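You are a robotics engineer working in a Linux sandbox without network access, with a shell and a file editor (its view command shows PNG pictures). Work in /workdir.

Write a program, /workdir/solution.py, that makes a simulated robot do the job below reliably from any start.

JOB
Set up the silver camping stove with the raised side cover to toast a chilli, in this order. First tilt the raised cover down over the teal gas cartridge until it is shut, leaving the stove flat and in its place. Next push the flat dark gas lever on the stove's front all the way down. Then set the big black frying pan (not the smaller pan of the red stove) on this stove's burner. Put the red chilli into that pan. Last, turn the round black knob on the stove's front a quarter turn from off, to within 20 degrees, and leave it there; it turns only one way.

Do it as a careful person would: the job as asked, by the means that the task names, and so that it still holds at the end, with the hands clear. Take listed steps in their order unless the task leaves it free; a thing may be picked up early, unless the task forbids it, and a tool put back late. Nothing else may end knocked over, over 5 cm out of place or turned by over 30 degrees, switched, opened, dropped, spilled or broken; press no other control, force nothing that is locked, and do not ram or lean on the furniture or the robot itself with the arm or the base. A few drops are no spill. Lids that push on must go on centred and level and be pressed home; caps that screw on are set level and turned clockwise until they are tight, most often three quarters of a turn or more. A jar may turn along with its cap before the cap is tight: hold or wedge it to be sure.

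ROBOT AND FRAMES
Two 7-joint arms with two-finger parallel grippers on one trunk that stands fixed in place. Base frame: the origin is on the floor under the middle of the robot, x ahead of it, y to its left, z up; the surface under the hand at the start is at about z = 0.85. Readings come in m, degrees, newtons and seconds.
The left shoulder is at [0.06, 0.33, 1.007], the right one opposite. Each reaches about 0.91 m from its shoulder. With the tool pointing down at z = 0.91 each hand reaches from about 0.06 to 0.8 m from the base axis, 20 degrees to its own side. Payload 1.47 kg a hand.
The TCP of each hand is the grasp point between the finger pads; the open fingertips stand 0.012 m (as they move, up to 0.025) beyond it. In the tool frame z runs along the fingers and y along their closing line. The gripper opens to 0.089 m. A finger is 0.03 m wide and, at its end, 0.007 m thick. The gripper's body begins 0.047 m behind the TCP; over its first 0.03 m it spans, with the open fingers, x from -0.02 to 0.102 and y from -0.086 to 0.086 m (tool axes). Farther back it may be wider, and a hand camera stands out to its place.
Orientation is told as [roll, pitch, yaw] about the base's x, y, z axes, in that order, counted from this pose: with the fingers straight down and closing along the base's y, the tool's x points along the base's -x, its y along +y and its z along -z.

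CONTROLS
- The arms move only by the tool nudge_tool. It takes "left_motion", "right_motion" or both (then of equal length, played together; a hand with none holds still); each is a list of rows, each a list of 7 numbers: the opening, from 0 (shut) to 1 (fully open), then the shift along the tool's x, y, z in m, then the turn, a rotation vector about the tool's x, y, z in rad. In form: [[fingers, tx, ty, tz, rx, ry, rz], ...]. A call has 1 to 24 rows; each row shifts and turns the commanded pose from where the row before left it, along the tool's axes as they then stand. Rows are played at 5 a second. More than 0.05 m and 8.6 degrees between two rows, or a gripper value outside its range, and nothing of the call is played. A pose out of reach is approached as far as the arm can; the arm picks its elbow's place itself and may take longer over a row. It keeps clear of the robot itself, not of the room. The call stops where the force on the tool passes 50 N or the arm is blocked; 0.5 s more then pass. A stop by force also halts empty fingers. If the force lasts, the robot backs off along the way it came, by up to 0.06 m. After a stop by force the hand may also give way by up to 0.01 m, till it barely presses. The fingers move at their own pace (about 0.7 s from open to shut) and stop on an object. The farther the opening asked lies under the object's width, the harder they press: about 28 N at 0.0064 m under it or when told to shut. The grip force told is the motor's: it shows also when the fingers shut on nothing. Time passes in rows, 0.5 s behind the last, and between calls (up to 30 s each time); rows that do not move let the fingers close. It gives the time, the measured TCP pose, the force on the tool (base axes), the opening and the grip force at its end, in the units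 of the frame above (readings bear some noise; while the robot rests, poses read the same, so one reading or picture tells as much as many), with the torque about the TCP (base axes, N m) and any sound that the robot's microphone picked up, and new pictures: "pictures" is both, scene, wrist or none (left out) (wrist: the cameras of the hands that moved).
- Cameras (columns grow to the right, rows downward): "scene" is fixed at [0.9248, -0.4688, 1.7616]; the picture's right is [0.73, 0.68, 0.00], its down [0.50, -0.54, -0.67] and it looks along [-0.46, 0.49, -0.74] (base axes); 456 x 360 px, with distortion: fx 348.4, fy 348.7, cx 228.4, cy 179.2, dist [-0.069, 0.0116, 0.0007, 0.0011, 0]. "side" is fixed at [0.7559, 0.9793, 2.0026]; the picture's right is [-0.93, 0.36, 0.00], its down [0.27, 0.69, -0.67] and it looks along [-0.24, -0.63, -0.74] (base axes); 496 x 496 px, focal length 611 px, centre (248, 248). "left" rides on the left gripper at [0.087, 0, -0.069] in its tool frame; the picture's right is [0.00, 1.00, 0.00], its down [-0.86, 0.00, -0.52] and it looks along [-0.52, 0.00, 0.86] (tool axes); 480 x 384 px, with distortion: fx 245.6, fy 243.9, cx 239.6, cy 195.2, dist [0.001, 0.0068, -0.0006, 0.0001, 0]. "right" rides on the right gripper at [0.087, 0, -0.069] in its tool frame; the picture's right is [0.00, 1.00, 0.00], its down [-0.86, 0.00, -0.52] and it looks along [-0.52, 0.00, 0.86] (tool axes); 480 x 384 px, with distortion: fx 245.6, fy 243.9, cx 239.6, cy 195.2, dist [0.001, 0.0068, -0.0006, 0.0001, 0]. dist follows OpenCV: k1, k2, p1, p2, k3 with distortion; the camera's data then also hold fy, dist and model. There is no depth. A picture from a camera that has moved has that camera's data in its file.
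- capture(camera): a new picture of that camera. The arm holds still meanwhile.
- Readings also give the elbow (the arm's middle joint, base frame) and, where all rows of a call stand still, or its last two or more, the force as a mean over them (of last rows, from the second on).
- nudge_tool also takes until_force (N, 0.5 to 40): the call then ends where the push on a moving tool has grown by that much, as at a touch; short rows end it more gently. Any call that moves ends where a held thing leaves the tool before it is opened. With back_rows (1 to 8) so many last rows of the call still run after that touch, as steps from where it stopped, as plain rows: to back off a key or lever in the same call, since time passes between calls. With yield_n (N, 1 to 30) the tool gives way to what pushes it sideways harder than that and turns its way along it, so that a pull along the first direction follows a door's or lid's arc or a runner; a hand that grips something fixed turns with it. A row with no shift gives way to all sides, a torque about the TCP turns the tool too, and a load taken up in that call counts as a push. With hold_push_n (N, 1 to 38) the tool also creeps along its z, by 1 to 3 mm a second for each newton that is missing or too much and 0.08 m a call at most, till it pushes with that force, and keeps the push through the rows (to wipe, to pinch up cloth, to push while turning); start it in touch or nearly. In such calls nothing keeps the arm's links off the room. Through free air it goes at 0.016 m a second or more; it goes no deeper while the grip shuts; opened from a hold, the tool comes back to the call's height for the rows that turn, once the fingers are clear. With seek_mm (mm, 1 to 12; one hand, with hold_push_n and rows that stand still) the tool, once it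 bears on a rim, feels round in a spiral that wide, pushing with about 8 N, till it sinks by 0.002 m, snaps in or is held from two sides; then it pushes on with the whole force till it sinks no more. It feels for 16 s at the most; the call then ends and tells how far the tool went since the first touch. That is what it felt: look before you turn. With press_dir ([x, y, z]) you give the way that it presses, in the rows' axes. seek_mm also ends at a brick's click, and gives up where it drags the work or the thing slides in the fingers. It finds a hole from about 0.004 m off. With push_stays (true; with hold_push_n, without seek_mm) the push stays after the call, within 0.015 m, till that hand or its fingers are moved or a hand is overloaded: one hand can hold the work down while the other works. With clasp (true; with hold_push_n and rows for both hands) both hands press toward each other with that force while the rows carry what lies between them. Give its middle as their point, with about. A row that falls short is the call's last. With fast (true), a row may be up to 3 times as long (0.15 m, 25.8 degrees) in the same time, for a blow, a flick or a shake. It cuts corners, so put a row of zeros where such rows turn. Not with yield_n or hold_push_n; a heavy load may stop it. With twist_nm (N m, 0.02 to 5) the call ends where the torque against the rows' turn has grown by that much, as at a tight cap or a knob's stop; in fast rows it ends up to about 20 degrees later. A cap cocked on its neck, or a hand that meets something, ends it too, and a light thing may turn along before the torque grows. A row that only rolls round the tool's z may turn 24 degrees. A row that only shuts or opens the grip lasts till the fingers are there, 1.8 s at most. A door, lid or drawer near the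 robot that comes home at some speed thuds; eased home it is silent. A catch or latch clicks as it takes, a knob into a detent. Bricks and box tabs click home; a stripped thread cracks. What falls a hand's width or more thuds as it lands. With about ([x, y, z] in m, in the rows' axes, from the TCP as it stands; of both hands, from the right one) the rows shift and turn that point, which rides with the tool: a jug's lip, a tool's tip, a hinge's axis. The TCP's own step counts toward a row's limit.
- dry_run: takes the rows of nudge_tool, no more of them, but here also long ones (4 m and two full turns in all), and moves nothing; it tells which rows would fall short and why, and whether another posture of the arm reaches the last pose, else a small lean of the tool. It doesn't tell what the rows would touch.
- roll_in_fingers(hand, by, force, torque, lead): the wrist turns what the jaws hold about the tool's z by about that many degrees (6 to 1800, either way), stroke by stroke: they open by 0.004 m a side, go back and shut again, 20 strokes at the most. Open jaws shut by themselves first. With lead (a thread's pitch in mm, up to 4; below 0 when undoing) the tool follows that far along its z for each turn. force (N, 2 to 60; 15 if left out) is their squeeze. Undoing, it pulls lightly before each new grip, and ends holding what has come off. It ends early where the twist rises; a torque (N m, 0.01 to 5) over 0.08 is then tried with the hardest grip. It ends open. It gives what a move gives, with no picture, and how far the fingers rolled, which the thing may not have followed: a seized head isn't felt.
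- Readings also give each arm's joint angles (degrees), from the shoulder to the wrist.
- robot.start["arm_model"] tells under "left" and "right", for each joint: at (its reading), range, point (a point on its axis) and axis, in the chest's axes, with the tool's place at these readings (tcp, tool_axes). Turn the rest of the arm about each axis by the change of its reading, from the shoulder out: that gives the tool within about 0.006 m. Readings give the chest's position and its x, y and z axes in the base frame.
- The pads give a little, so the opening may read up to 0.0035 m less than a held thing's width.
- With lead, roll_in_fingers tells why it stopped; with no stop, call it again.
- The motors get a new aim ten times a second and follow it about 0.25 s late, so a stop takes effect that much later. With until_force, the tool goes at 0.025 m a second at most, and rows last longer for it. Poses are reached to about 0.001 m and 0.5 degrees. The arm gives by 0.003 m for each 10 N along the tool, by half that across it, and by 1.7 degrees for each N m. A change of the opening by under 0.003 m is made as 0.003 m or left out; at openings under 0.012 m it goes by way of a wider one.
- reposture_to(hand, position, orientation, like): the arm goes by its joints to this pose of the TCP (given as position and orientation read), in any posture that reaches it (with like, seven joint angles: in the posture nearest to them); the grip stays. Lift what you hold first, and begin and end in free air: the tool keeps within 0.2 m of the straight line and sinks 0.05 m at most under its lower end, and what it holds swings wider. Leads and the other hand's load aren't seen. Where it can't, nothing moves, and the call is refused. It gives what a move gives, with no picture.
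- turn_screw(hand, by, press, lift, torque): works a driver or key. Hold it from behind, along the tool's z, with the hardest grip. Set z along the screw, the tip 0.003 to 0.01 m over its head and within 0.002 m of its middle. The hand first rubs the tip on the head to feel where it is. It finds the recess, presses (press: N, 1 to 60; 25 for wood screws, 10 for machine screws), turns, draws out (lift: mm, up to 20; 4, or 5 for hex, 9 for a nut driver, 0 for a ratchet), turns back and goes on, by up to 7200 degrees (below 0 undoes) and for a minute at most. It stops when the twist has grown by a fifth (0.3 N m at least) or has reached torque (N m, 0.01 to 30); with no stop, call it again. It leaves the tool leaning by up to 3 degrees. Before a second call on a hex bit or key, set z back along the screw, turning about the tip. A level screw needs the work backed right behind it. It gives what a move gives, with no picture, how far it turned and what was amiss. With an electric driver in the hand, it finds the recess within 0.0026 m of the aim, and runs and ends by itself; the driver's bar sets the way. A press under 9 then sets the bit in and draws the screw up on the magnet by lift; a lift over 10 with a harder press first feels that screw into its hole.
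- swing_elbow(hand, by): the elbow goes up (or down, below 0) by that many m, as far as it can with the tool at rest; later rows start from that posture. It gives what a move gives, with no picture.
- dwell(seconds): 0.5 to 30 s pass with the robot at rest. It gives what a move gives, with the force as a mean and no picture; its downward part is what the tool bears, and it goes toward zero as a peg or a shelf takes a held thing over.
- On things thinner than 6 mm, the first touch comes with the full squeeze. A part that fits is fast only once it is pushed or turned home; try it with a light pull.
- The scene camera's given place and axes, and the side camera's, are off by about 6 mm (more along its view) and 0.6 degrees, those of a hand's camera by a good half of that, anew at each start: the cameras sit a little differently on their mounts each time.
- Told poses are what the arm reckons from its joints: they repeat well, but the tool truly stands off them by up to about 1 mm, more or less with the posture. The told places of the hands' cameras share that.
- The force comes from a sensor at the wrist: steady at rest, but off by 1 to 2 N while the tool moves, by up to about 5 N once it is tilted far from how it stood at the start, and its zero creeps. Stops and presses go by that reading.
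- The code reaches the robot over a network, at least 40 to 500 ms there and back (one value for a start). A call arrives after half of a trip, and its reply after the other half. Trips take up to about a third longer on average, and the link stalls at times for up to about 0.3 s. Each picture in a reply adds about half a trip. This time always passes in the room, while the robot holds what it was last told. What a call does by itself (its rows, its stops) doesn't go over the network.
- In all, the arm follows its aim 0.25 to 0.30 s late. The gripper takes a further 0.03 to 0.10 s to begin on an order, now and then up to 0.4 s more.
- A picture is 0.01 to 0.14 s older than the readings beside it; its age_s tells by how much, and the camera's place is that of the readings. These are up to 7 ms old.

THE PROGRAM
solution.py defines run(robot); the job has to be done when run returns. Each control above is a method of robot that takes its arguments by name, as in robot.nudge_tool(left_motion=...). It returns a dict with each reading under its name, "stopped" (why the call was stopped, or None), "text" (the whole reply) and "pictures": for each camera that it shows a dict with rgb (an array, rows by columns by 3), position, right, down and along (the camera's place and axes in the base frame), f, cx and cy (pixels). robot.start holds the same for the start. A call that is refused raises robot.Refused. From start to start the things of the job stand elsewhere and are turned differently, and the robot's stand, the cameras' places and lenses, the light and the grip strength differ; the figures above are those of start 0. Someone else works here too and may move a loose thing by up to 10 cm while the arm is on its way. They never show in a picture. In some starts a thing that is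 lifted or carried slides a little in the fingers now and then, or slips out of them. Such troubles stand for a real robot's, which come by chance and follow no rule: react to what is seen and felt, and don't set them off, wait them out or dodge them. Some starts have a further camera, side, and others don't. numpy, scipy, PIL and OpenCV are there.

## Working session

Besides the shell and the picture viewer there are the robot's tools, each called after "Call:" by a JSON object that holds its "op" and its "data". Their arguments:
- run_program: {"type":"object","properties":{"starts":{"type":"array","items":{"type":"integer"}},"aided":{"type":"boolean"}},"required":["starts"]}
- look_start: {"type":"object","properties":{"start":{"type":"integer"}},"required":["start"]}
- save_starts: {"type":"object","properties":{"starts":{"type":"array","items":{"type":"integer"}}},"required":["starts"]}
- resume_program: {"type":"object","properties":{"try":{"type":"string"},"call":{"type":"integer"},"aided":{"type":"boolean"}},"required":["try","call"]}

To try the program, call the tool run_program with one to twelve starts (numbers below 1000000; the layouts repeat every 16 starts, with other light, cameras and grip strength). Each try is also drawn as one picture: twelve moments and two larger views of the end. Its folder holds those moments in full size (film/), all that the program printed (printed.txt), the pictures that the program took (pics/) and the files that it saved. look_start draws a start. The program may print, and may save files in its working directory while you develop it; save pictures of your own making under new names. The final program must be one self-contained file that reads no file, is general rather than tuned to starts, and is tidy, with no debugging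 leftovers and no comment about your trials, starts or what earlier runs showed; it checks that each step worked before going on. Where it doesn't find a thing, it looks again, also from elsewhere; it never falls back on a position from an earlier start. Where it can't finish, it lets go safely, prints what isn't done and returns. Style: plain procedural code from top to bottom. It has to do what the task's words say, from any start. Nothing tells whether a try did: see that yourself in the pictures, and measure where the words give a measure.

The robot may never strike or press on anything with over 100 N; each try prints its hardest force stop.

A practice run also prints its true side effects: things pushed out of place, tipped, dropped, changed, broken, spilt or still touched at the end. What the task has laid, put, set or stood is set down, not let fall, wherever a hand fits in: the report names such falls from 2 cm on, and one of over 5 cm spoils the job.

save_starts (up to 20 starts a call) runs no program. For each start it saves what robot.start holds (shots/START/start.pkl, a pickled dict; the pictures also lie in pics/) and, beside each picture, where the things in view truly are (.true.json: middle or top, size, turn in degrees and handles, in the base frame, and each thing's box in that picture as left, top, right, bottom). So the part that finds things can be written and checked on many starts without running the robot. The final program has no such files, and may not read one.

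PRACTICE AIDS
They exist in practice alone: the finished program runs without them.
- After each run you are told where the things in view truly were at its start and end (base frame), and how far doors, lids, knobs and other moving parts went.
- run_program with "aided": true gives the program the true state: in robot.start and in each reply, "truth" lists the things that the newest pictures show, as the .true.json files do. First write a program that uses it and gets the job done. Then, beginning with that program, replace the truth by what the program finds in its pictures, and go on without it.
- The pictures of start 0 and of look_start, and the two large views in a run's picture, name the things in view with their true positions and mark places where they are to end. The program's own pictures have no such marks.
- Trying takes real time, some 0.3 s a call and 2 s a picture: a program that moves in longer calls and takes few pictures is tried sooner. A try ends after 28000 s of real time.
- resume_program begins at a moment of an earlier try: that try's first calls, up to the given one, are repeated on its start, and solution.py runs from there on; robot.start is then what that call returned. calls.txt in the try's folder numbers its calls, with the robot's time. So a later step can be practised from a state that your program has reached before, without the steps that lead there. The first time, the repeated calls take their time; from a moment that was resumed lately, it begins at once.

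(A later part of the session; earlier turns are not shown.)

View /workdir/runs/014_start0/film.png

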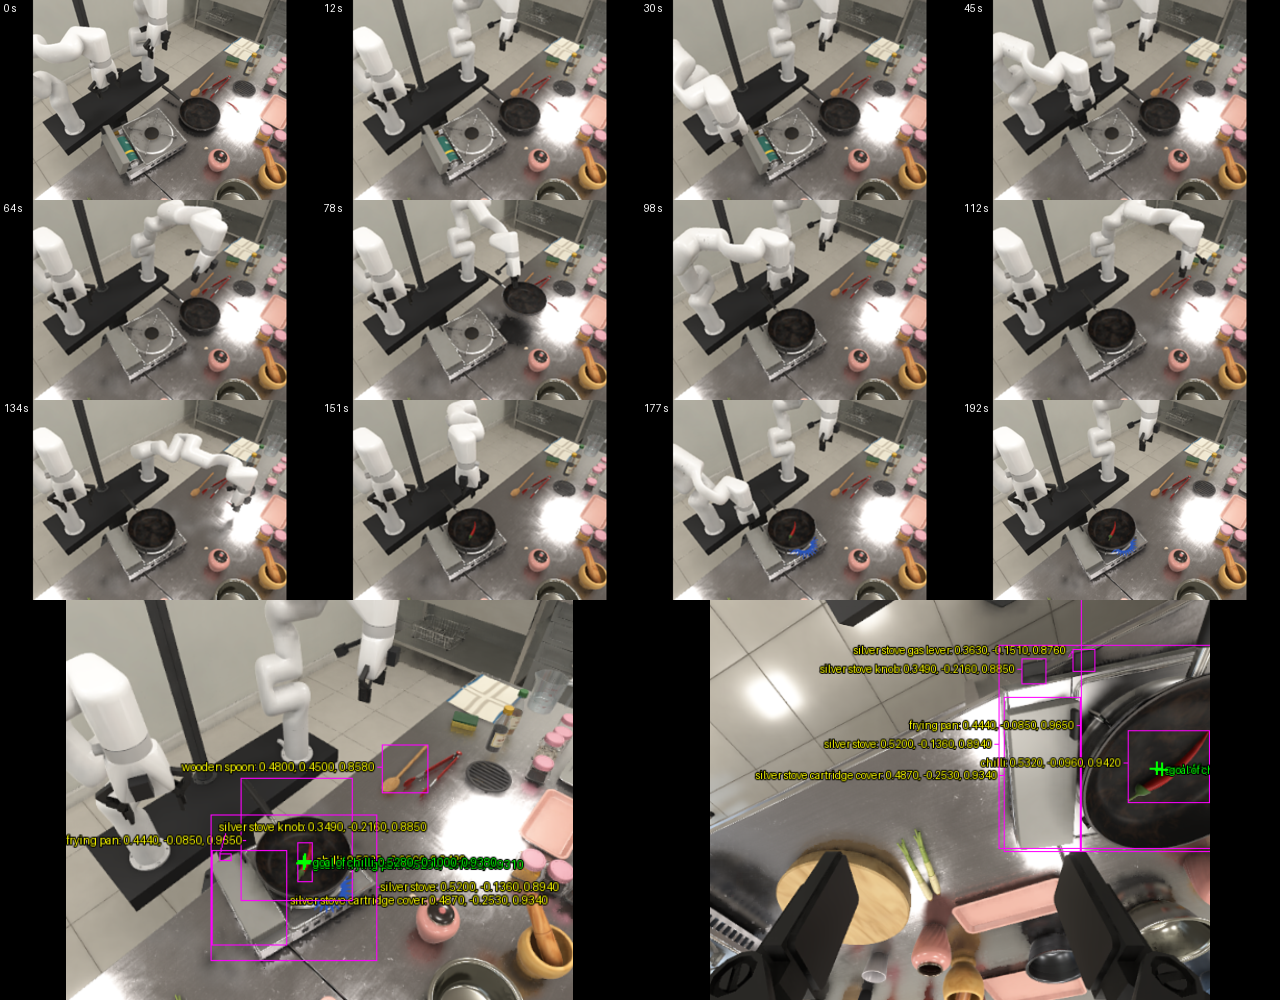

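```bash
cd /workdir && cut -c1-210 runs/014_start0/log.txt
```

```text
go_home/move 3.7 [0.4191, 0.2704, 1.2207] [0.0, 0.1, 15.3] F [0.2, -0.1, 0.1] gap 0.0888 0.0 q7 -152.6  
go_home/move 6.4 [0.3604, -0.3299, 1.2] [0.1, 0.1, -24.9] F [0.1, 0.0, 0.2] gap 0.0888 0.2 q7 -146.7  
calibrate/look_from/move 7.6 [0.467, 0.2476, 1.2316] [0.0, 0.1, 4.9] F [0.0, -0.1, 0.4] gap 0.0888 0.0 q7 -163.1  
  shot 1 calibrate
calibrate/look_from/move 9.9 [0.4048, 0.4641, 1.2099] [0.0, -0.1, 29.8] F [-0.1, 0.0, 0.3] gap 0.0888 0.1 q7 -164.4  
  shot 2 calibrate
  = mount_offset (array([0.0025, 0.0037, 0.0025]), np.float32(0.76055896))
calibrate/go_home/move 14.1 [0.4198, 0.2684, 1.2198] [0.0, -0.1, 14.6] F [0.0, 0.0, 0.1] gap 0.0888 0.1 q7 -153.2  
calibrate/look_from/move 16.8 [0.4073, -0.1512, 1.231] [-0.5, -0.2, -0.2] F [0.0, 0.0, 0.1] gap 0.0888 0.0 q7 -151.8  
  shot 3 calibrate
calibrate/look_from/move 19.9 [0.382, -0.3576, 1.21] [0.1, 0.0, -19.6] F [-0.1, -0.2, 0.4] gap 0.0888 0.0 q7 -156.7  
  shot 4 calibrate
  = mount_offset (array([-0.001 ,  0.0023,  0.0025]), np.float32(0.83756524))
calibrate/go_home/move 22.3 [0.3596, -0.3305, 1.2] [0.0, 0.1, -24.9] F [0.0, 0.0, 0.0] gap 0.0888 0.1 q7 -147.1  
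search_stove/look_from/move 25.0 [0.4076, -0.1512, 1.2305] [-0.3, -0.2, -0.1] F [-0.2, 0.0, 0.1] gap 0.0888 0.2 q7 -152.0  
  shot 5 search_stove
  strength 0.88
  strength 0.71
  = spot_stove [  0.5183  -0.1342   0.     -14.0287]
check_stove/look_from/move 28.1 [0.4243, -0.1655, 1.0707] [0.2, 4.1, -14.2] F [0.1, 0.2, 0.5] gap 0.0888 0.0 q7 -142.4  
  shot 6 check_stove
  strength 0.67
  = fit_stove [  0.5194  -0.1349   0.     -14.3287]
shut_cover/move 30.2 [0.4667, -0.3428, 1.0664] [0.1, 0.0, -14.1] F [0.0, -0.5, 0.0] gap 0.0 23.3 q7 -163.5  
shut_cover/move 39.0 [0.4923, -0.243, 0.9668] [-0.1, 0.0, -14.6] F [0.1, -0.1, 0.7] gap 0.0 22.3 q7 -152.9 STOP stopped in row 12 (right hand): the force on the tool changed by as mu ['heard: thud']
shut_cover/draw_back/move 40.9 [0.4916, -0.2431, 1.0463] [0.0, 0.0, -14.5] F [-0.2, -0.2, 0.1] gap 0.0 22.4 q7 -152.7  
check_stove/look_from/move 43.2 [0.4259, -0.1686, 1.07] [-0.1, 4.0, -14.3] F [0.0, 0.2, 0.1] gap 0.0888 0.1 q7 -142.5  
  shot 7 check_stove
  strength 0.7
  = fit_stove [  0.519   -0.1346   0.     -14.0287]
check_stove/look_from/move 44.5 [0.425, -0.1675, 1.07] [-0.1, 4.0, -14.3] F [-0.1, 0.2, 0.0] gap 0.0888 0.1 q7 -142.4  
  shot 8 check_stove
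  strength 0.67
  = fit_stove [  0.519   -0.1349   0.     -14.1787]
push_lever/move 46.7 [0.3526, -0.1482, 0.9881] [0.1, -0.1, -14.0] F [0.0, 0.0, 0.1] gap 0.0 20.2 q7 -134.3  
push_lever/move 52.3 [0.354, -0.1479, 0.9042] [0.2, -0.3, -14.0] F [-0.3, -0.2, 0.9] gap 0.0 22.3 q7 -134.3 STOP stopped in row 24 (right hand): the force on the tool changed by as mu 
push_lever/draw_back/move 54.6 [0.3533, -0.1482, 1.0242] [0.3, -0.3, -14.0] F [-0.1, 0.0, 0.1] gap 0.0 19.4 q7 -134.2  
push_lever/go_home/move 55.9 [0.3532, -0.148, 1.1303] [0.3, -0.4, -14.0] F [0.0, 0.2, -0.2] gap 0.0 20.3 q7 -134.1  
push_lever/go_home/move 59.6 [0.36, -0.3311, 1.1998] [0.0, -0.1, -25.3] F [-0.1, 0.2, 0.2] gap 0.0888 0.0 q7 -145.5  
search_pan/look_from/move 60.9 [0.46, 0.2472, 1.2247] [0.0, 4.9, 4.9] F [-0.3, -0.1, 0.1] gap 0.0888 0.1 q7 -163.7  
  shot 9 search_pan
  = fit_rim (array([0.618 , 0.2014, 0.    , 0.    ]), np.float32(0.889713))
  = handle_yaw 0.0
search_pan/look_from/move 63.8 [0.5692, 0.2004, 1.1432] [0.0, 8.1, 2.0] F [-0.2, -0.2, -0.3] gap 0.0888 0.1 q7 -166.3  
  shot 10 search_pan
  = fit_rim (array([0.6182, 0.2012, 0.    , 0.    ]), np.float32(0.9121339))
  = handle_yaw 0.0
set_pan/move_pan/move 68.0 [0.4797, 0.2806, 0.9641] [-30.2, 0.0, 60.0] F [0.7, -0.4, -0.3] gap 0.0269 0.0 q7 -130.3  
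set_pan/move_pan/move 70.4 [0.4981, 0.2706, 0.9265] [-30.0, 0.0, 60.0] F [0.2, -0.2, -0.2] gap 0.0269 0.0 q7 -135.3  
  shot 11 set_pan/move_pan
  = fit_rim (array([0.6182, 0.1977, 0.    , 0.    ]), np.float32(0.43402037))
set_pan/move_pan/move 73.4 [0.5181, 0.2586, 0.8872] [-30.1, 0.0, 60.0] F [0.4, 0.0, -0.2] gap 0.0269 0.0 q7 -147.7  
  shot 12 set_pan/move_pan
  = fit_rim (array([0.6185, 0.1964, 0.    , 0.    ]), np.float32(0.26446706))
set_pan/move_pan/set_fingers 75.2 [0.5188, 0.2575, 0.8884] [-29.8, -0.2, 59.9] F [1.9, -2.5, 2.5] gap 0.0032 25.4 q7 -146.3  
set_pan/move_pan/move 78.1 [0.5171, 0.2607, 1.0106] [-30.0, 0.2, 60.1] F [0.7, -0.6, -5.8] gap 0.0032 25.4 q7 -124.1  
move_pan/carry/move 81.2 [0.4414, -0.0244, 1.012] [-30.3, -0.1, 45.8] F [0.9, -0.1, -5.4] gap 0.0032 26.1 q7 -96.1  
move_pan/carry/move 85.6 [0.4401, -0.025, 0.9686] [-30.5, 0.3, 45.8] F [0.5, 0.1, -3.5] gap 0.0032 25.9 q7 -96.2 STOP stopped in row 18 (left hand): the force on the tool changed by as muc 
move_pan/carry/set_fingers 87.1 [0.4404, -0.0252, 0.9685] [-29.9, 0.2, 45.8] F [0.4, -0.3, -0.4] gap 0.0221 0.0 q7 -95.9  
carry/draw_back/move 89.0 [0.4119, 0.0026, 1.0385] [-30.0, 0.2, 45.8] F [0.5, -0.6, -0.6] gap 0.0221 0.0 q7 -97.8  
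look_at_burner/go_home/move 90.3 [0.4121, 0.0027, 1.1295] [-29.8, 0.1, 45.9] F [-0.1, -0.1, -0.7] gap 0.0221 0.1 q7 -96.4  
look_at_burner/go_home/move 93.8 [0.4194, 0.2694, 1.2206] [0.3, 0.1, 15.0] F [0.2, 0.0, 0.0] gap 0.0888 0.1 q7 -153.0  
check_stove/look_from/move 95.9 [0.4252, -0.1674, 1.0697] [0.0, 3.9, -14.5] F [-0.1, 0.2, 0.5] gap 0.0888 0.1 q7 -141.6  
  shot 13 check_stove
  strength 0.69
  = fit_stove [  0.5198  -0.1357   0.     -14.6287]
look_at_burner/look_from/move 97.7 [0.4485, -0.0804, 1.1453] [0.1, 3.8, -14.5] F [0.0, 0.3, 0.3] gap 0.0888 0.1 q7 -134.2  
  shot 14 look_at_burner
look_at_burner/go_home/move 101.9 [0.3601, -0.331, 1.1993] [0.1, 0.3, -25.3] F [-0.1, 0.1, 0.4] gap 0.0888 0.1 q7 -144.7  
  = fit_rim (array([  0.5264,  -0.0986,   0.081 , -14.6287]), np.float32(0.89811325))
search_chilli/look_from/move 104.2 [0.579, 0.4177, 1.1297] [0.0, -0.1, 24.8] F [0.2, -0.2, -0.3] gap 0.0888 0.0 q7 -167.9  
  shot 15 search_chilli
  = find_chilli [  0.7603   0.3934   0.     342.26  ]
put_chilli/move_chilli/move 117.1 [0.7551, 0.3917, 0.9503] [1.0, -2.4, -17.8] F [0.3, 0.0, -0.2] gap 0.0357 0.0 q7 145.5  
  shot 16 put_chilli/move_chilli
  = find_chilli [  0.7603   0.3946   0.     342.9499]
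put_chilli/move_chilli/move 119.8 [0.7578, 0.3941, 0.9098] [1.2, -3.2, -17.8] F [0.1, -0.3, 0.4] gap 0.0357 0.1 q7 143.2  
  shot 17 put_chilli/move_chilli
  = find_chilli [  0.7611   0.3941   0.     343.1129]
put_chilli/move_chilli/move 121.8 [0.758, 0.394, 0.8896] [1.4, -2.7, -17.8] F [0.0, -0.3, -0.1] gap 0.0357 0.0 q7 142.9  
put_chilli/move_chilli/move 124.7 [0.7591, 0.3946, 0.8752] [0.9, -2.4, -17.8] F [0.1, -0.3, 0.8] gap 0.0357 0.5 q7 142.1 STOP stopped in row 11 (left hand): the force on the tool changed by as muc 
put_chilli/move_chilli/move 125.6 [0.7589, 0.3947, 0.8776] [1.0, -2.5, -17.7] F [0.2, -0.2, 0.1] gap 0.0357 0.0 q7 142.2  
g/grip_gently/set_fingers 127.1 [0.7589, 0.3946, 0.8776] [1.0, -2.5, -17.8] F [-0.1, -0.1, -0.2] gap 0.0207 0.0 q7 142.2  
g/grip_gently/set_fingers 128.6 [0.7589, 0.3947, 0.8776] [1.0, -2.5, -17.8] F [0.0, -0.2, 0.0] gap 0.0191 0.0 q7 142.2  
g/grip_gently/set_fingers 129.9 [0.7589, 0.3947, 0.8776] [1.0, -2.5, -17.8] F [-0.1, -0.1, 0.0] gap 0.0179 0.1 q7 142.2  
g/grip_gently/set_fingers 131.2 [0.7589, 0.3947, 0.8776] [1.0, -2.5, -17.8] F [0.1, 0.0, 0.0] gap 0.0173 1.4 q7 142.2  
g/grip_gently/set_fingers 132.8 [0.7589, 0.3946, 0.8776] [1.0, -2.5, -17.8] F [0.0, 0.0, 0.0] gap 0.0173 3.6 q7 142.2  
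g/grip_gently/set_fingers 134.3 [0.7589, 0.3946, 0.8776] [1.0, -2.5, -17.8] F [0.2, 0.2, -0.2] gap 0.0168 4.7 q7 142.2  
  = grip_gently 0.1655405405405406
put_chilli/move_chilli/move 135.9 [0.757, 0.394, 0.9165] [1.0, -2.5, -17.8] F [0.0, -0.4, -0.1] gap 0.0168 4.9 q7 143.5  
move_chilli/carry/move 143.1 [0.5373, -0.1187, 0.9805] [0.9, -2.5, -65.5] F [0.2, -0.1, -0.1] gap 0.0168 4.8 q7 145.2  
move_chilli/carry/move 145.6 [0.5368, -0.1193, 0.9616] [0.9, -2.4, -65.5] F [-0.1, -0.2, -0.1] gap 0.0163 3.9 q7 144.8 STOP stopped in row 9 (left hand): the force on the tool changed by as much 
move_chilli/carry/set_fingers 147.1 [0.5369, -0.1192, 0.9618] [0.9, -2.4, -65.5] F [0.0, -0.2, -0.2] gap 0.0361 0.0 q7 144.8  
carry/draw_back/move 149.0 [0.5338, -0.1179, 1.0415] [0.9, -2.4, -65.6] F [-0.4, -0.3, 0.0] gap 0.0361 0.0 q7 147.4  
look_at_burner/go_home/move 150.5 [0.4591, -0.0472, 1.1297] [0.9, -2.5, -65.5] F [-0.2, -0.3, -0.6] gap 0.0361 0.2 q7 149.7  
look_at_burner/go_home/move 158.8 [0.4204, 0.2702, 1.2201] [0.1, 0.0, 15.1] F [-0.1, -0.1, 0.0] gap 0.0888 0.0 q7 -152.7  
check_stove/look_from/move 160.8 [0.4257, -0.1674, 1.0694] [-0.4, 3.9, -14.8] F [0.0, 0.4, 0.5] gap 0.0888 0.0 q7 -140.8  
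  shot 18 check_stove
  strength 0.72
  = fit_stove [  0.5198  -0.1357   0.     -14.6287]
look_at_burner/look_from/move 162.6 [0.447, -0.0819, 1.1467] [0.4, 4.0, -14.4] F [-0.2, 0.3, 0.5] gap 0.0888 0.1 q7 -134.4  
  shot 19 look_at_burner
look_at_burner/go_home/move 166.8 [0.3593, -0.3315, 1.2] [0.0, 0.0, -25.0] F [0.0, 0.1, 0.5] gap 0.0888 0.1 q7 -146.8  
  = find_chilli [  0.5431  -0.1151   0.085  290.0866]
check_stove/look_from/move 169.2 [0.4254, -0.1677, 1.07] [-0.2, 4.2, -14.7] F [-0.3, 0.1, 0.7] gap 0.0888 0.0 q7 -142.0  
  shot 20 check_stove
  strength 0.71
  = fit_stove [  0.5198  -0.1361   0.     -14.6287]
turn_knob/look_from/move 171.4 [0.3125, -0.2059, 0.9552] [0.2, -0.3, -14.6] F [-0.3, -0.1, 0.3] gap 0.0888 0.0 q7 -137.4  
  shot 21 turn_knob
  = knob_angle -6.0
turn_knob/move 173.3 [0.3278, -0.232, 0.9597] [-0.1, 0.1, -14.6] F [0.0, 0.1, 0.3] gap 0.0 23.0 q7 -141.4  
turn_knob/move 177.4 [0.3345, -0.2085, 0.9194] [0.2, -0.2, -14.6] F [-0.4, -1.4, 1.1] gap 0.0 22.9 q7 -138.8  
turn_knob/move 180.1 [0.3346, -0.2068, 0.9132] [0.3, -0.3, -14.5] F [0.3, 2.1, 6.8] gap 0.0 22.0 q7 -138.7  
turn_knob/draw_back/move 182.6 [0.3331, -0.2079, 1.0388] [0.0, 0.0, -14.5] F [-0.1, 0.3, 0.3] gap 0.0 22.8 q7 -139.1  
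check_stove/look_from/move 184.1 [0.4262, -0.1685, 1.0694] [-0.2, 4.3, -14.6] F [-0.1, 0.5, 0.4] gap 0.0888 0.1 q7 -142.2  
  shot 22 check_stove
  strength 0.67
  = fit_stove [  0.5194  -0.1353   0.     -14.3287]
turn_knob/look_from/move 186.2 [0.3128, -0.2064, 0.9553] [0.0, -0.3, -14.6] F [-0.2, 0.1, 0.3] gap 0.0888 0.0 q7 -137.3  
  shot 23 turn_knob
  = knob_angle 88.0
go_home/move 188.4 [0.4204, 0.2702, 1.2202] [0.1, 0.0, 15.1] F [0.1, -0.4, 0.1] gap 0.0888 0.1 q7 -152.7  
go_home/move 190.2 [0.3125, -0.2064, 1.13] [0.0, -0.2, -14.5] F [-0.3, 0.2, 0.2] gap 0.0888 0.1 q7 -137.7  
go_home/move 192.3 [0.3599, -0.3284, 1.2002] [-0.4, 0.1, -24.9] F [-0.3, 0.4, 0.4] gap 0.0888 0.1 q7 -145.5  
```

Call:
{"op": "run_program", "data": {"starts": [17,18,20,21,22,23,24,25]}}

```text
start 17: the program ran to its end; ended at 180 s after 124 calls; force stops 0; side effects: none; picture: runs/015_start17/film.png
truly, at the start (base frame, m): silver stove cartridge cover middle [0.562, -0.266, 0.96], turned to 70.0 degrees (shut 0.0, open 110.0); silver stove gas lever middle [0.417, -0.146, 0.898], slid to 0.0 (shut 0.0, open 0.022); frying pan middle [0.485, 0.25, 0.884], turned 180.0 degrees; silver stove ring top [0.565, -0.058, 0.931], turned 180.0 degrees; chilli middle [0.759, 0.435, 0.86], turned -148.0 degrees; silver stove knob middle [0.42, -0.213, 0.885], turned to 0.0 degrees (shut 0.0, open 140.0); silver stove middle [0.565, -0.093, 0.894], turned 180.0 degrees; chopping block middle [0.588, -0.705, 0.87], turned 180.0 degrees; lemongrass stalk middle [0.579, -0.514, 0.857], turned 172.0 degrees; lemongrass stalk middle [0.569, -0.479, 0.858], turned 167.0 degrees
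truly, at the end (base frame, m): silver stove cartridge cover middle [0.562, -0.215, 0.934], turned to -0.0 degrees (shut 0.0, open 110.0); silver stove gas lever middle [0.417, -0.146, 0.876], slid to 0.022 (shut 0.0, open 0.022); frying pan middle [0.479, -0.064, 0.965], turned -175.0 degrees; silver stove ring top [0.565, -0.058, 0.931], turned 180.0 degrees; chilli middle [0.563, -0.064, 0.942], turned 167.0 degrees; silver stove knob middle [0.42, -0.213, 0.885], turned to 89.2 degrees (shut 0.0, open 140.0); silver stove middle [0.565, -0.093, 0.894], turned 180.0 degrees; silver stove gas valve middle [0.474, -0.213, 0.895], slid to 0.011 (shut 0.0, open 0.011); gas cartridge middle [0.566, -0.213, 0.902], turned 47.0 degrees; wooden spoon middle [0.43, 0.5, 0.858], turned -85.0 degrees; silver stove cartridge clamp middle [0.658, -0.213, 0.908], slid to 0.0122 (shut 0.0, open 0.012); lemongrass stalk middle [0.569, -0.479, 0.858], turned 167.0 degrees
truly, parts that move: silver stove cartridge cover turns from 0 (shut) to 110 (open) degrees: 70 at the start, -0 to 70 on the way, -0 at the end; silver stove gas lever slides from 0 (shut) to 22 (open) mm: 0 at the start, 0 to 22 on the way, 22 at the end; silver stove knob turns from 0 (shut) to 140 (open) degrees: 0 at the start, 0 to 89.2 on the way, 89.2 at the end; silver stove gas valve slides from 0 (shut) to 11 (open) mm: 0 at the start, 0 to 11 on the way, 11 at the end; silver stove cartridge clamp slides from 0 (shut) to 12 (open) mm: 0 at the start, 0 to 12.2 on the way, 12.2 at the end
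All five steps are done.

start 18: the program ran to its end; ended at 227 s after 138 calls; force stops 0; side effects: none; picture: runs/015_start18/film.png
truly, at the start (base frame, m): silver stove cartridge cover middle [0.477, -0.219, 0.96], turned to 70.1 degrees (shut 0.0, open 110.0); silver stove gas lever middle [0.323, -0.11, 0.898], slid to 0.0 (shut 0.0, open 0.022); frying pan middle [0.485, 0.3, 0.884], turned 180.0 degrees; silver stove ring top [0.464, -0.011, 0.931], turned -176.0 degrees; chilli middle [0.783, 0.348, 0.86], turned -16.0 degrees; silver stove knob middle [0.331, -0.176, 0.885], turned to 0.0 degrees (shut 0.0, open 140.0); silver stove middle [0.467, -0.046, 0.894], turned -176.0 degrees; silver stove gas valve middle [0.374, -0.173, 0.895], slid to 0.0 (shut 0.0, open 0.011); gas cartridge middle [0.476, -0.166, 0.902], turned -5.0 degrees; silver stove cartridge clamp middle [0.581, -0.158, 0.908], slid to 0.0 (shut 0.0, open 0.012)
truly, at the end (base frame, m): silver stove cartridge cover middle [0.473, -0.168, 0.934], turned to -0.0 degrees (shut 0.0, open 110.0); silver stove gas lever middle [0.323, -0.11, 0.876], slid to 0.022 (shut 0.0, open 0.022); frying pan middle [0.379, -0.021, 0.965], turned -172.0 degrees; silver stove ring top [0.464, -0.011, 0.931], turned -176.0 degrees; chilli middle [0.465, -0.007, 0.942], turned -56.0 degrees; silver stove knob middle [0.331, -0.176, 0.885], turned to 89.4 degrees (shut 0.0, open 140.0); silver stove middle [0.467, -0.046, 0.894], turned -176.0 degrees; lemongrass stalk middle [0.569, -0.429, 0.858], turned 167.0 degrees; lemongrass stalk middle [0.579, -0.464, 0.857], turned 172.0 degrees; wooden spoon middle [0.43, 0.55, 0.858], turned -85.0 degrees
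truly, parts that move: silver stove cartridge cover turns from 0 (shut) to 110 (open) degrees: 70.1 at the start, -0 to 70.1 on the way, -0 at the end; silver stove gas lever slides from 0 (shut) to 22 (open) mm: 0 at the start, 0 to 22 on the way, 22 at the end; silver stove knob turns from 0 (shut) to 140 (open) degrees: 0 at the start, 0 to 89.4 on the way, 89.4 at the end; silver stove gas valve slides from 0 (shut) to 11 (open) mm: 0 at the start, 0 to 11 on the way, 11 at the end; silver stove cartridge clamp slides from 0 (shut) to 12 (open) mm: 0 at the start, 0 to 12.2 on the way, 12.2 at the end
All five steps are done.

start 20: the program ran to its end; ended at 172 s after 127 calls; force stops 0; side effects: none; picture: runs/015_start20/film.png
truly, at the start (base frame, m): silver stove cartridge cover middle [0.469, -0.261, 0.96], turned to 70.1 degrees (shut 0.0, open 110.0); silver stove gas lever middle [0.342, -0.122, 0.898], slid to 0.0 (shut 0.0, open 0.022); frying pan middle [0.485, 0.25, 0.884], turned 180.0 degrees; silver stove ring top [0.501, -0.056, 0.931], turned 172.0 degrees; chilli middle [0.701, 0.473, 0.86], turned 38.0 degrees; silver stove knob middle [0.335, -0.188, 0.885], turned to 0.0 degrees (shut 0.0, open 140.0); silver stove middle [0.496, -0.09, 0.894], turned 172.0 degrees; silver stove gas valve middle [0.378, -0.195, 0.895], slid to 0.0 (shut 0.0, open 0.011); gas cartridge middle [0.479, -0.209, 0.902], turned -20.0 degrees; silver stove cartridge clamp middle [0.583, -0.224, 0.908], slid to 0.0 (shut 0.0, open 0.012)
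truly, at the end (base frame, m): silver stove cartridge cover middle [0.476, -0.21, 0.934], turned to -0.0 degrees (shut 0.0, open 110.0); silver stove gas lever middle [0.342, -0.122, 0.876], slid to 0.022 (shut 0.0, open 0.022); frying pan middle [0.413, -0.049, 0.965], turned 176.0 degrees; silver stove ring top [0.501, -0.056, 0.931], turned 172.0 degrees; chilli middle [0.493, -0.054, 0.945], turned -17.0 degrees; silver stove knob middle [0.335, -0.188, 0.885], turned to 90.1 degrees (shut 0.0, open 140.0); silver stove middle [0.496, -0.09, 0.894], turned 172.0 degrees; gas cartridge middle [0.48, -0.209, 0.902], turned -99.0 degrees; wooden spoon middle [0.43, 0.5, 0.858], turned -85.0 degrees; lemongrass stalk middle [0.569, -0.479, 0.858], turned 167.0 degrees
truly, parts that move: silver stove cartridge cover turns from 0 (shut) to 110 (open) degrees: 70.1 at the start, -0 to 70.1 on the way, -0 at the end; silver stove gas lever slides from 0 (shut) to 22 (open) mm: 0 at the start, 0 to 22 on the way, 22 at the end; silver stove knob turns from 0 (shut) to 140 (open) degrees: 0 at the start, 0 to 90.1 on the way, 90.1 at the end; silver stove gas valve slides from 0 (shut) to 11 (open) mm: 0 at the start, 0 to 11 on the way, 11 at the end; silver stove cartridge clamp slides from 0 (shut) to 12 (open) mm: 0 at the start, 0 to 12.2 on the way, 12.2 at the end
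All five steps are done.

start 21: the program ran to its end; ended at 195 s after 138 calls; force stops 0; side effects: none; picture: runs/015_start21/film.png
truly, at the start (base frame, m): silver stove cartridge cover middle [0.612, -0.266, 0.96], turned to 70.0 degrees (shut 0.0, open 110.0); silver stove gas lever middle [0.467, -0.146, 0.898], slid to 0.0 (shut 0.0, open 0.022); frying pan middle [0.535, 0.25, 0.884], turned 180.0 degrees; silver stove ring top [0.615, -0.058, 0.931], turned 180.0 degrees; chilli middle [0.791, 0.324, 0.86], turned 101.0 degrees; silver stove knob middle [0.47, -0.213, 0.885], turned to 0.0 degrees (shut 0.0, open 140.0); silver stove middle [0.615, -0.093, 0.894], turned 180.0 degrees; silver stove gas valve middle [0.513, -0.213, 0.895], slid to 0.0 (shut 0.0, open 0.011)
truly, at the end (base frame, m): silver stove cartridge cover middle [0.612, -0.215, 0.934], turned to -0.0 degrees (shut 0.0, open 110.0); silver stove gas lever middle [0.467, -0.146, 0.876], slid to 0.022 (shut 0.0, open 0.022); frying pan middle [0.526, -0.061, 0.965], turned -177.0 degrees; silver stove ring top [0.615, -0.058, 0.931], turned 180.0 degrees; chilli middle [0.612, -0.06, 0.942], turned 64.0 degrees; silver stove knob middle [0.47, -0.213, 0.885], turned to 89.9 degrees (shut 0.0, open 140.0); silver stove middle [0.615, -0.093, 0.894], turned 180.0 degrees; silver stove gas valve middle [0.524, -0.213, 0.895], slid to 0.011 (shut 0.0, open 0.011); gas cartridge middle [0.616, -0.213, 0.902], turned 42.0 degrees; wooden spoon middle [0.48, 0.5, 0.858], turned -85.0 degrees
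truly, parts that move: silver stove cartridge cover turns from 0 (shut) to 110 (open) degrees: 70 at the start, -0 to 70 on the way, -0 at the end; silver stove gas lever slides from 0 (shut) to 22 (open) mm: 0 at the start, 0 to 22 on the way, 22 at the end; silver stove knob turns from 0 (shut) to 140 (open) degrees: 0 at the start, 0 to 89.9 on the way, 89.9 at the end; silver stove gas valve slides from 0 (shut) to 11 (open) mm: 0 at the start, 0 to 11 on the way, 11 at the end; silver stove cartridge clamp slides from 0 (shut) to 12 (open) mm: 0 at the start, 0 to 12.2 on the way, 12.2 at the end; silver stove valve pin slides from 0 (shut) to 4 (open) mm: 3.6 at the start, 3.6 to 3.6 on the way, 3.6 at the end
All five steps are done.

start 22: the program ran to its end; ended at 203 s after 141 calls; force stops 0; side effects: none; picture: runs/015_start22/film.png
truly, at the start (base frame, m): silver stove cartridge cover middle [0.562, -0.266, 0.96], turned to 70.0 degrees (shut 0.0, open 110.0); silver stove gas lever middle [0.417, -0.146, 0.898], slid to 0.0 (shut 0.0, open 0.022); frying pan middle [0.485, 0.25, 0.884], turned 180.0 degrees; silver stove ring top [0.565, -0.058, 0.931], turned 180.0 degrees; chilli middle [0.784, 0.422, 0.86], turned 8.0 degrees; silver stove knob middle [0.42, -0.213, 0.885], turned to 0.0 degrees (shut 0.0, open 140.0); silver stove middle [0.565, -0.093, 0.894], turned 180.0 degrees; silver stove gas valve middle [0.463, -0.213, 0.895], slid to 0.0 (shut 0.0, open 0.011); gas cartridge middle [0.565, -0.213, 0.902], turned 7.0 degrees; silver stove cartridge clamp middle [0.67, -0.213, 0.908], slid to 0.0 (shut 0.0, open 0.012)
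truly, at the end (base frame, m): silver stove cartridge cover middle [0.562, -0.215, 0.934], turned to -0.0 degrees (shut 0.0, open 110.0); silver stove gas lever middle [0.417, -0.146, 0.876], slid to 0.022 (shut 0.0, open 0.022); frying pan middle [0.479, -0.065, 0.965], turned -176.0 degrees; silver stove ring top [0.565, -0.058, 0.931], turned 180.0 degrees; chilli middle [0.564, -0.053, 0.942], turned -36.0 degrees; silver stove knob middle [0.42, -0.213, 0.885], turned to 90.1 degrees (shut 0.0, open 140.0); silver stove middle [0.565, -0.093, 0.894], turned 180.0 degrees; silver stove gas valve middle [0.474, -0.213, 0.895], slid to 0.011 (shut 0.0, open 0.011); gas cartridge middle [0.566, -0.213, 0.902], turned 8.0 degrees; wooden spoon middle [0.43, 0.5, 0.858], turned -85.0 degrees; silver stove cartridge clamp middle [0.658, -0.213, 0.908], slid to 0.0122 (shut 0.0, open 0.012); lemongrass stalk middle [0.569, -0.479, 0.858], turned 167.0 degrees
truly, parts that move: silver stove cartridge cover turns from 0 (shut) to 110 (open) degrees: 70 at the start, -0 to 70 on the way, -0 at the end; silver stove gas lever slides from 0 (shut) to 22 (open) mm: 0 at the start, 0 to 22 on the way, 22 at the end; silver stove knob turns from 0 (shut) to 140 (open) degrees: 0 at the start, 0 to 90.1 on the way, 90.1 at the end; silver stove gas valve slides from 0 (shut) to 11 (open) mm: 0 at the start, 0 to 11 on the way, 11 at the end; silver stove cartridge clamp slides from 0 (shut) to 12 (open) mm: 0 at the start, 0 to 12.2 on the way, 12.2 at the end
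All five steps are done.

start 23: the program ran to its end; ended at 233 s after 166 calls; force stops 0; side effects: none; picture: runs/015_start23/film.png
truly, at the start (base frame, m): silver stove cartridge cover middle [0.492, -0.266, 0.96], turned to 70.1 degrees (shut 0.0, open 110.0); silver stove gas lever middle [0.351, -0.14, 0.898], slid to 0.0 (shut 0.0, open 0.022); frying pan middle [0.435, 0.25, 0.884], turned 180.0 degrees; silver stove ring top [0.503, -0.058, 0.931], turned 178.0 degrees; chilli middle [0.733, 0.462, 0.86], turned -83.0 degrees; silver stove knob middle [0.351, -0.207, 0.885], turned to 0.0 degrees (shut 0.0, open 140.0); silver stove middle [0.501, -0.093, 0.894], turned 178.0 degrees; silver stove gas valve middle [0.395, -0.209, 0.895], slid to 0.0 (shut 0.0, open 0.011); gas cartridge middle [0.497, -0.213, 0.902], turned -12.0 degrees; silver stove cartridge clamp middle [0.602, -0.217, 0.908], slid to 0.0 (shut 0.0, open 0.012); garlic clove middle [0.669, 0.102, 0.856], turned -130.0 degrees
truly, at the end (base frame, m): silver stove cartridge cover middle [0.494, -0.214, 0.934], turned to -0.0 degrees (shut 0.0, open 110.0); silver stove gas lever middle [0.351, -0.14, 0.876], slid to 0.022 (shut 0.0, open 0.022); frying pan middle [0.415, -0.056, 0.965], turned -179.0 degrees; silver stove ring top [0.503, -0.058, 0.931], turned 178.0 degrees; chilli middle [0.506, -0.054, 0.942], turned 127.0 degrees; silver stove knob middle [0.351, -0.207, 0.885], turned to 91.0 degrees (shut 0.0, open 140.0); silver stove middle [0.501, -0.093, 0.894], turned 178.0 degrees; lemongrass stalk middle [0.519, -0.479, 0.858], turned 167.0 degrees; wooden spoon middle [0.38, 0.5, 0.858], turned -85.0 degrees; lemongrass stalk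 middle [0.529, -0.514, 0.857], turned 172.0 degrees
truly, parts that move: silver stove cartridge cover turns from 0 (shut) to 110 (open) degrees: 70.1 at the start, -0 to 70.1 on the way, -0 at the end; silver stove gas lever slides from 0 (shut) to 22 (open) mm: 0 at the start, 0 to 22 on the way, 22 at the end; silver stove knob turns from 0 (shut) to 140 (open) degrees: 0 at the start, 0 to 91 on the way, 91 at the end; silver stove gas valve slides from 0 (shut) to 11 (open) mm: 0 at the start, 0 to 11 on the way, 11 at the end; silver stove cartridge clamp slides from 0 (shut) to 12 (open) mm: 0 at the start, 0 to 12.2 on the way, 12.2 at the end
All five steps are done.

start 24: the program ran to its end; ended at 192 s after 130 calls; force stops 0; side effects: none; picture: runs/015_start24/film.png
truly, at the start (base frame, m): silver stove cartridge cover middle [0.562, -0.266, 0.96], turned to 70.0 degrees (shut 0.0, open 110.0); silver stove gas lever middle [0.417, -0.146, 0.898], slid to 0.0 (shut 0.0, open 0.022); frying pan middle [0.485, 0.25, 0.884], turned 180.0 degrees; silver stove ring top [0.565, -0.058, 0.931], turned 180.0 degrees; chilli middle [0.68, 0.526, 0.86], turned -10.0 degrees; silver stove knob middle [0.42, -0.213, 0.885], turned to 0.0 degrees (shut 0.0, open 140.0); silver stove middle [0.565, -0.093, 0.894], turned 180.0 degrees; silver stove gas valve middle [0.463, -0.213, 0.895], slid to 0.0 (shut 0.0, open 0.011); gas cartridge middle [0.565, -0.213, 0.902], turned 7.0 degrees; silver stove cartridge clamp middle [0.67, -0.213, 0.908], slid to 0.0 (shut 0.0, open 0.012)
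truly, at the end (base frame, m): silver stove cartridge cover middle [0.562, -0.215, 0.934], turned to -0.0 degrees (shut 0.0, open 110.0); silver stove gas lever middle [0.417, -0.146, 0.876], slid to 0.022 (shut 0.0, open 0.022); frying pan middle [0.477, -0.061, 0.965], turned -176.0 degrees; silver stove ring top [0.565, -0.058, 0.931], turned 180.0 degrees; chilli middle [0.559, -0.054, 0.942], turned -62.0 degrees; silver stove knob middle [0.42, -0.213, 0.885], turned to 90.2 degrees (shut 0.0, open 140.0); silver stove middle [0.565, -0.093, 0.894], turned 180.0 degrees; silver stove gas valve middle [0.474, -0.213, 0.895], slid to 0.011 (shut 0.0, open 0.011); wooden spoon middle [0.43, 0.5, 0.858], turned -85.0 degrees; lemongrass stalk middle [0.569, -0.479, 0.858], turned 167.0 degrees
truly, parts that move: silver stove cartridge cover turns from 0 (shut) to 110 (open) degrees: 70 at the start, -0 to 70 on the way, -0 at the end; silver stove gas lever slides from 0 (shut) to 22 (open) mm: 0 at the start, 0 to 22 on the way, 22 at the end; silver stove knob turns from 0 (shut) to 140 (open) degrees: 0 at the start, 0 to 90.2 on the way, 90.2 at the end; silver stove gas valve slides from 0 (shut) to 11 (open) mm: 0 at the start, 0 to 11 on the way, 11 at the end; silver stove cartridge clamp slides from 0 (shut) to 12 (open) mm: 0 at the start, 0 to 0 on the way, 0 at the end
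All five steps are done.

start 25: the program ran to its end; ended at 187 s after 144 calls; force stops 0; side effects: none; picture: runs/015_start25/film.png
truly, at the start (base frame, m): silver stove cartridge cover middle [0.612, -0.266, 0.96], turned to 70.0 degrees (shut 0.0, open 110.0); silver stove gas lever middle [0.467, -0.146, 0.898], slid to 0.0 (shut 0.0, open 0.022); frying pan middle [0.535, 0.25, 0.884], turned 180.0 degrees; silver stove ring top [0.615, -0.058, 0.931], turned 180.0 degrees; chilli middle [0.794, 0.469, 0.86], turned -58.0 degrees; silver stove knob middle [0.47, -0.213, 0.885], turned to 0.0 degrees (shut 0.0, open 140.0); silver stove middle [0.615, -0.093, 0.894], turned 180.0 degrees; chopping block middle [0.638, -0.705, 0.87], turned 180.0 degrees; silver stove gas valve middle [0.513, -0.213, 0.895], slid to 0.0 (shut 0.0, open 0.011); lemongrass stalk middle [0.629, -0.514, 0.857], turned 172.0 degrees; lemongrass stalk middle [0.619, -0.479, 0.858], turned 167.0 degrees
truly, at the end (base frame, m): silver stove cartridge cover middle [0.612, -0.215, 0.934], turned to -0.0 degrees (shut 0.0, open 110.0); silver stove gas lever middle [0.467, -0.146, 0.876], slid to 0.022 (shut 0.0, open 0.022); frying pan middle [0.53, -0.061, 0.965], turned -177.0 degrees; silver stove ring top [0.615, -0.058, 0.931], turned 180.0 degrees; chilli middle [0.615, -0.053, 0.942], turned -105.0 degrees; silver stove knob middle [0.47, -0.213, 0.885], turned to 89.8 degrees (shut 0.0, open 140.0); silver stove middle [0.615, -0.093, 0.894], turned 180.0 degrees; silver stove gas valve middle [0.524, -0.213, 0.895], slid to 0.011 (shut 0.0, open 0.011); gas cartridge middle [0.616, -0.213, 0.902], turned 38.0 degrees; wooden spoon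 middle [0.48, 0.5, 0.858], turned -85.0 degrees
truly, parts that move: silver stove cartridge cover turns from 0 (shut) to 110 (open) degrees: 70 at the start, -0 to 70 on the way, -0 at the end; silver stove gas lever slides from 0 (shut) to 22 (open) mm: 0 at the start, 0 to 22 on the way, 22 at the end; silver stove knob turns from 0 (shut) to 140 (open) degrees: 0 at the start, 0 to 89.8 on the way, 89.8 at the end; silver stove gas valve slides from 0 (shut) to 11 (open) mm: 0 at the start, 0 to 11 on the way, 11 at the end; silver stove cartridge clamp slides from 0 (shut) to 12 (open) mm: 0 at the start, 0 to 12.2 on the way, 12.2 at the end
All five steps are done.
```

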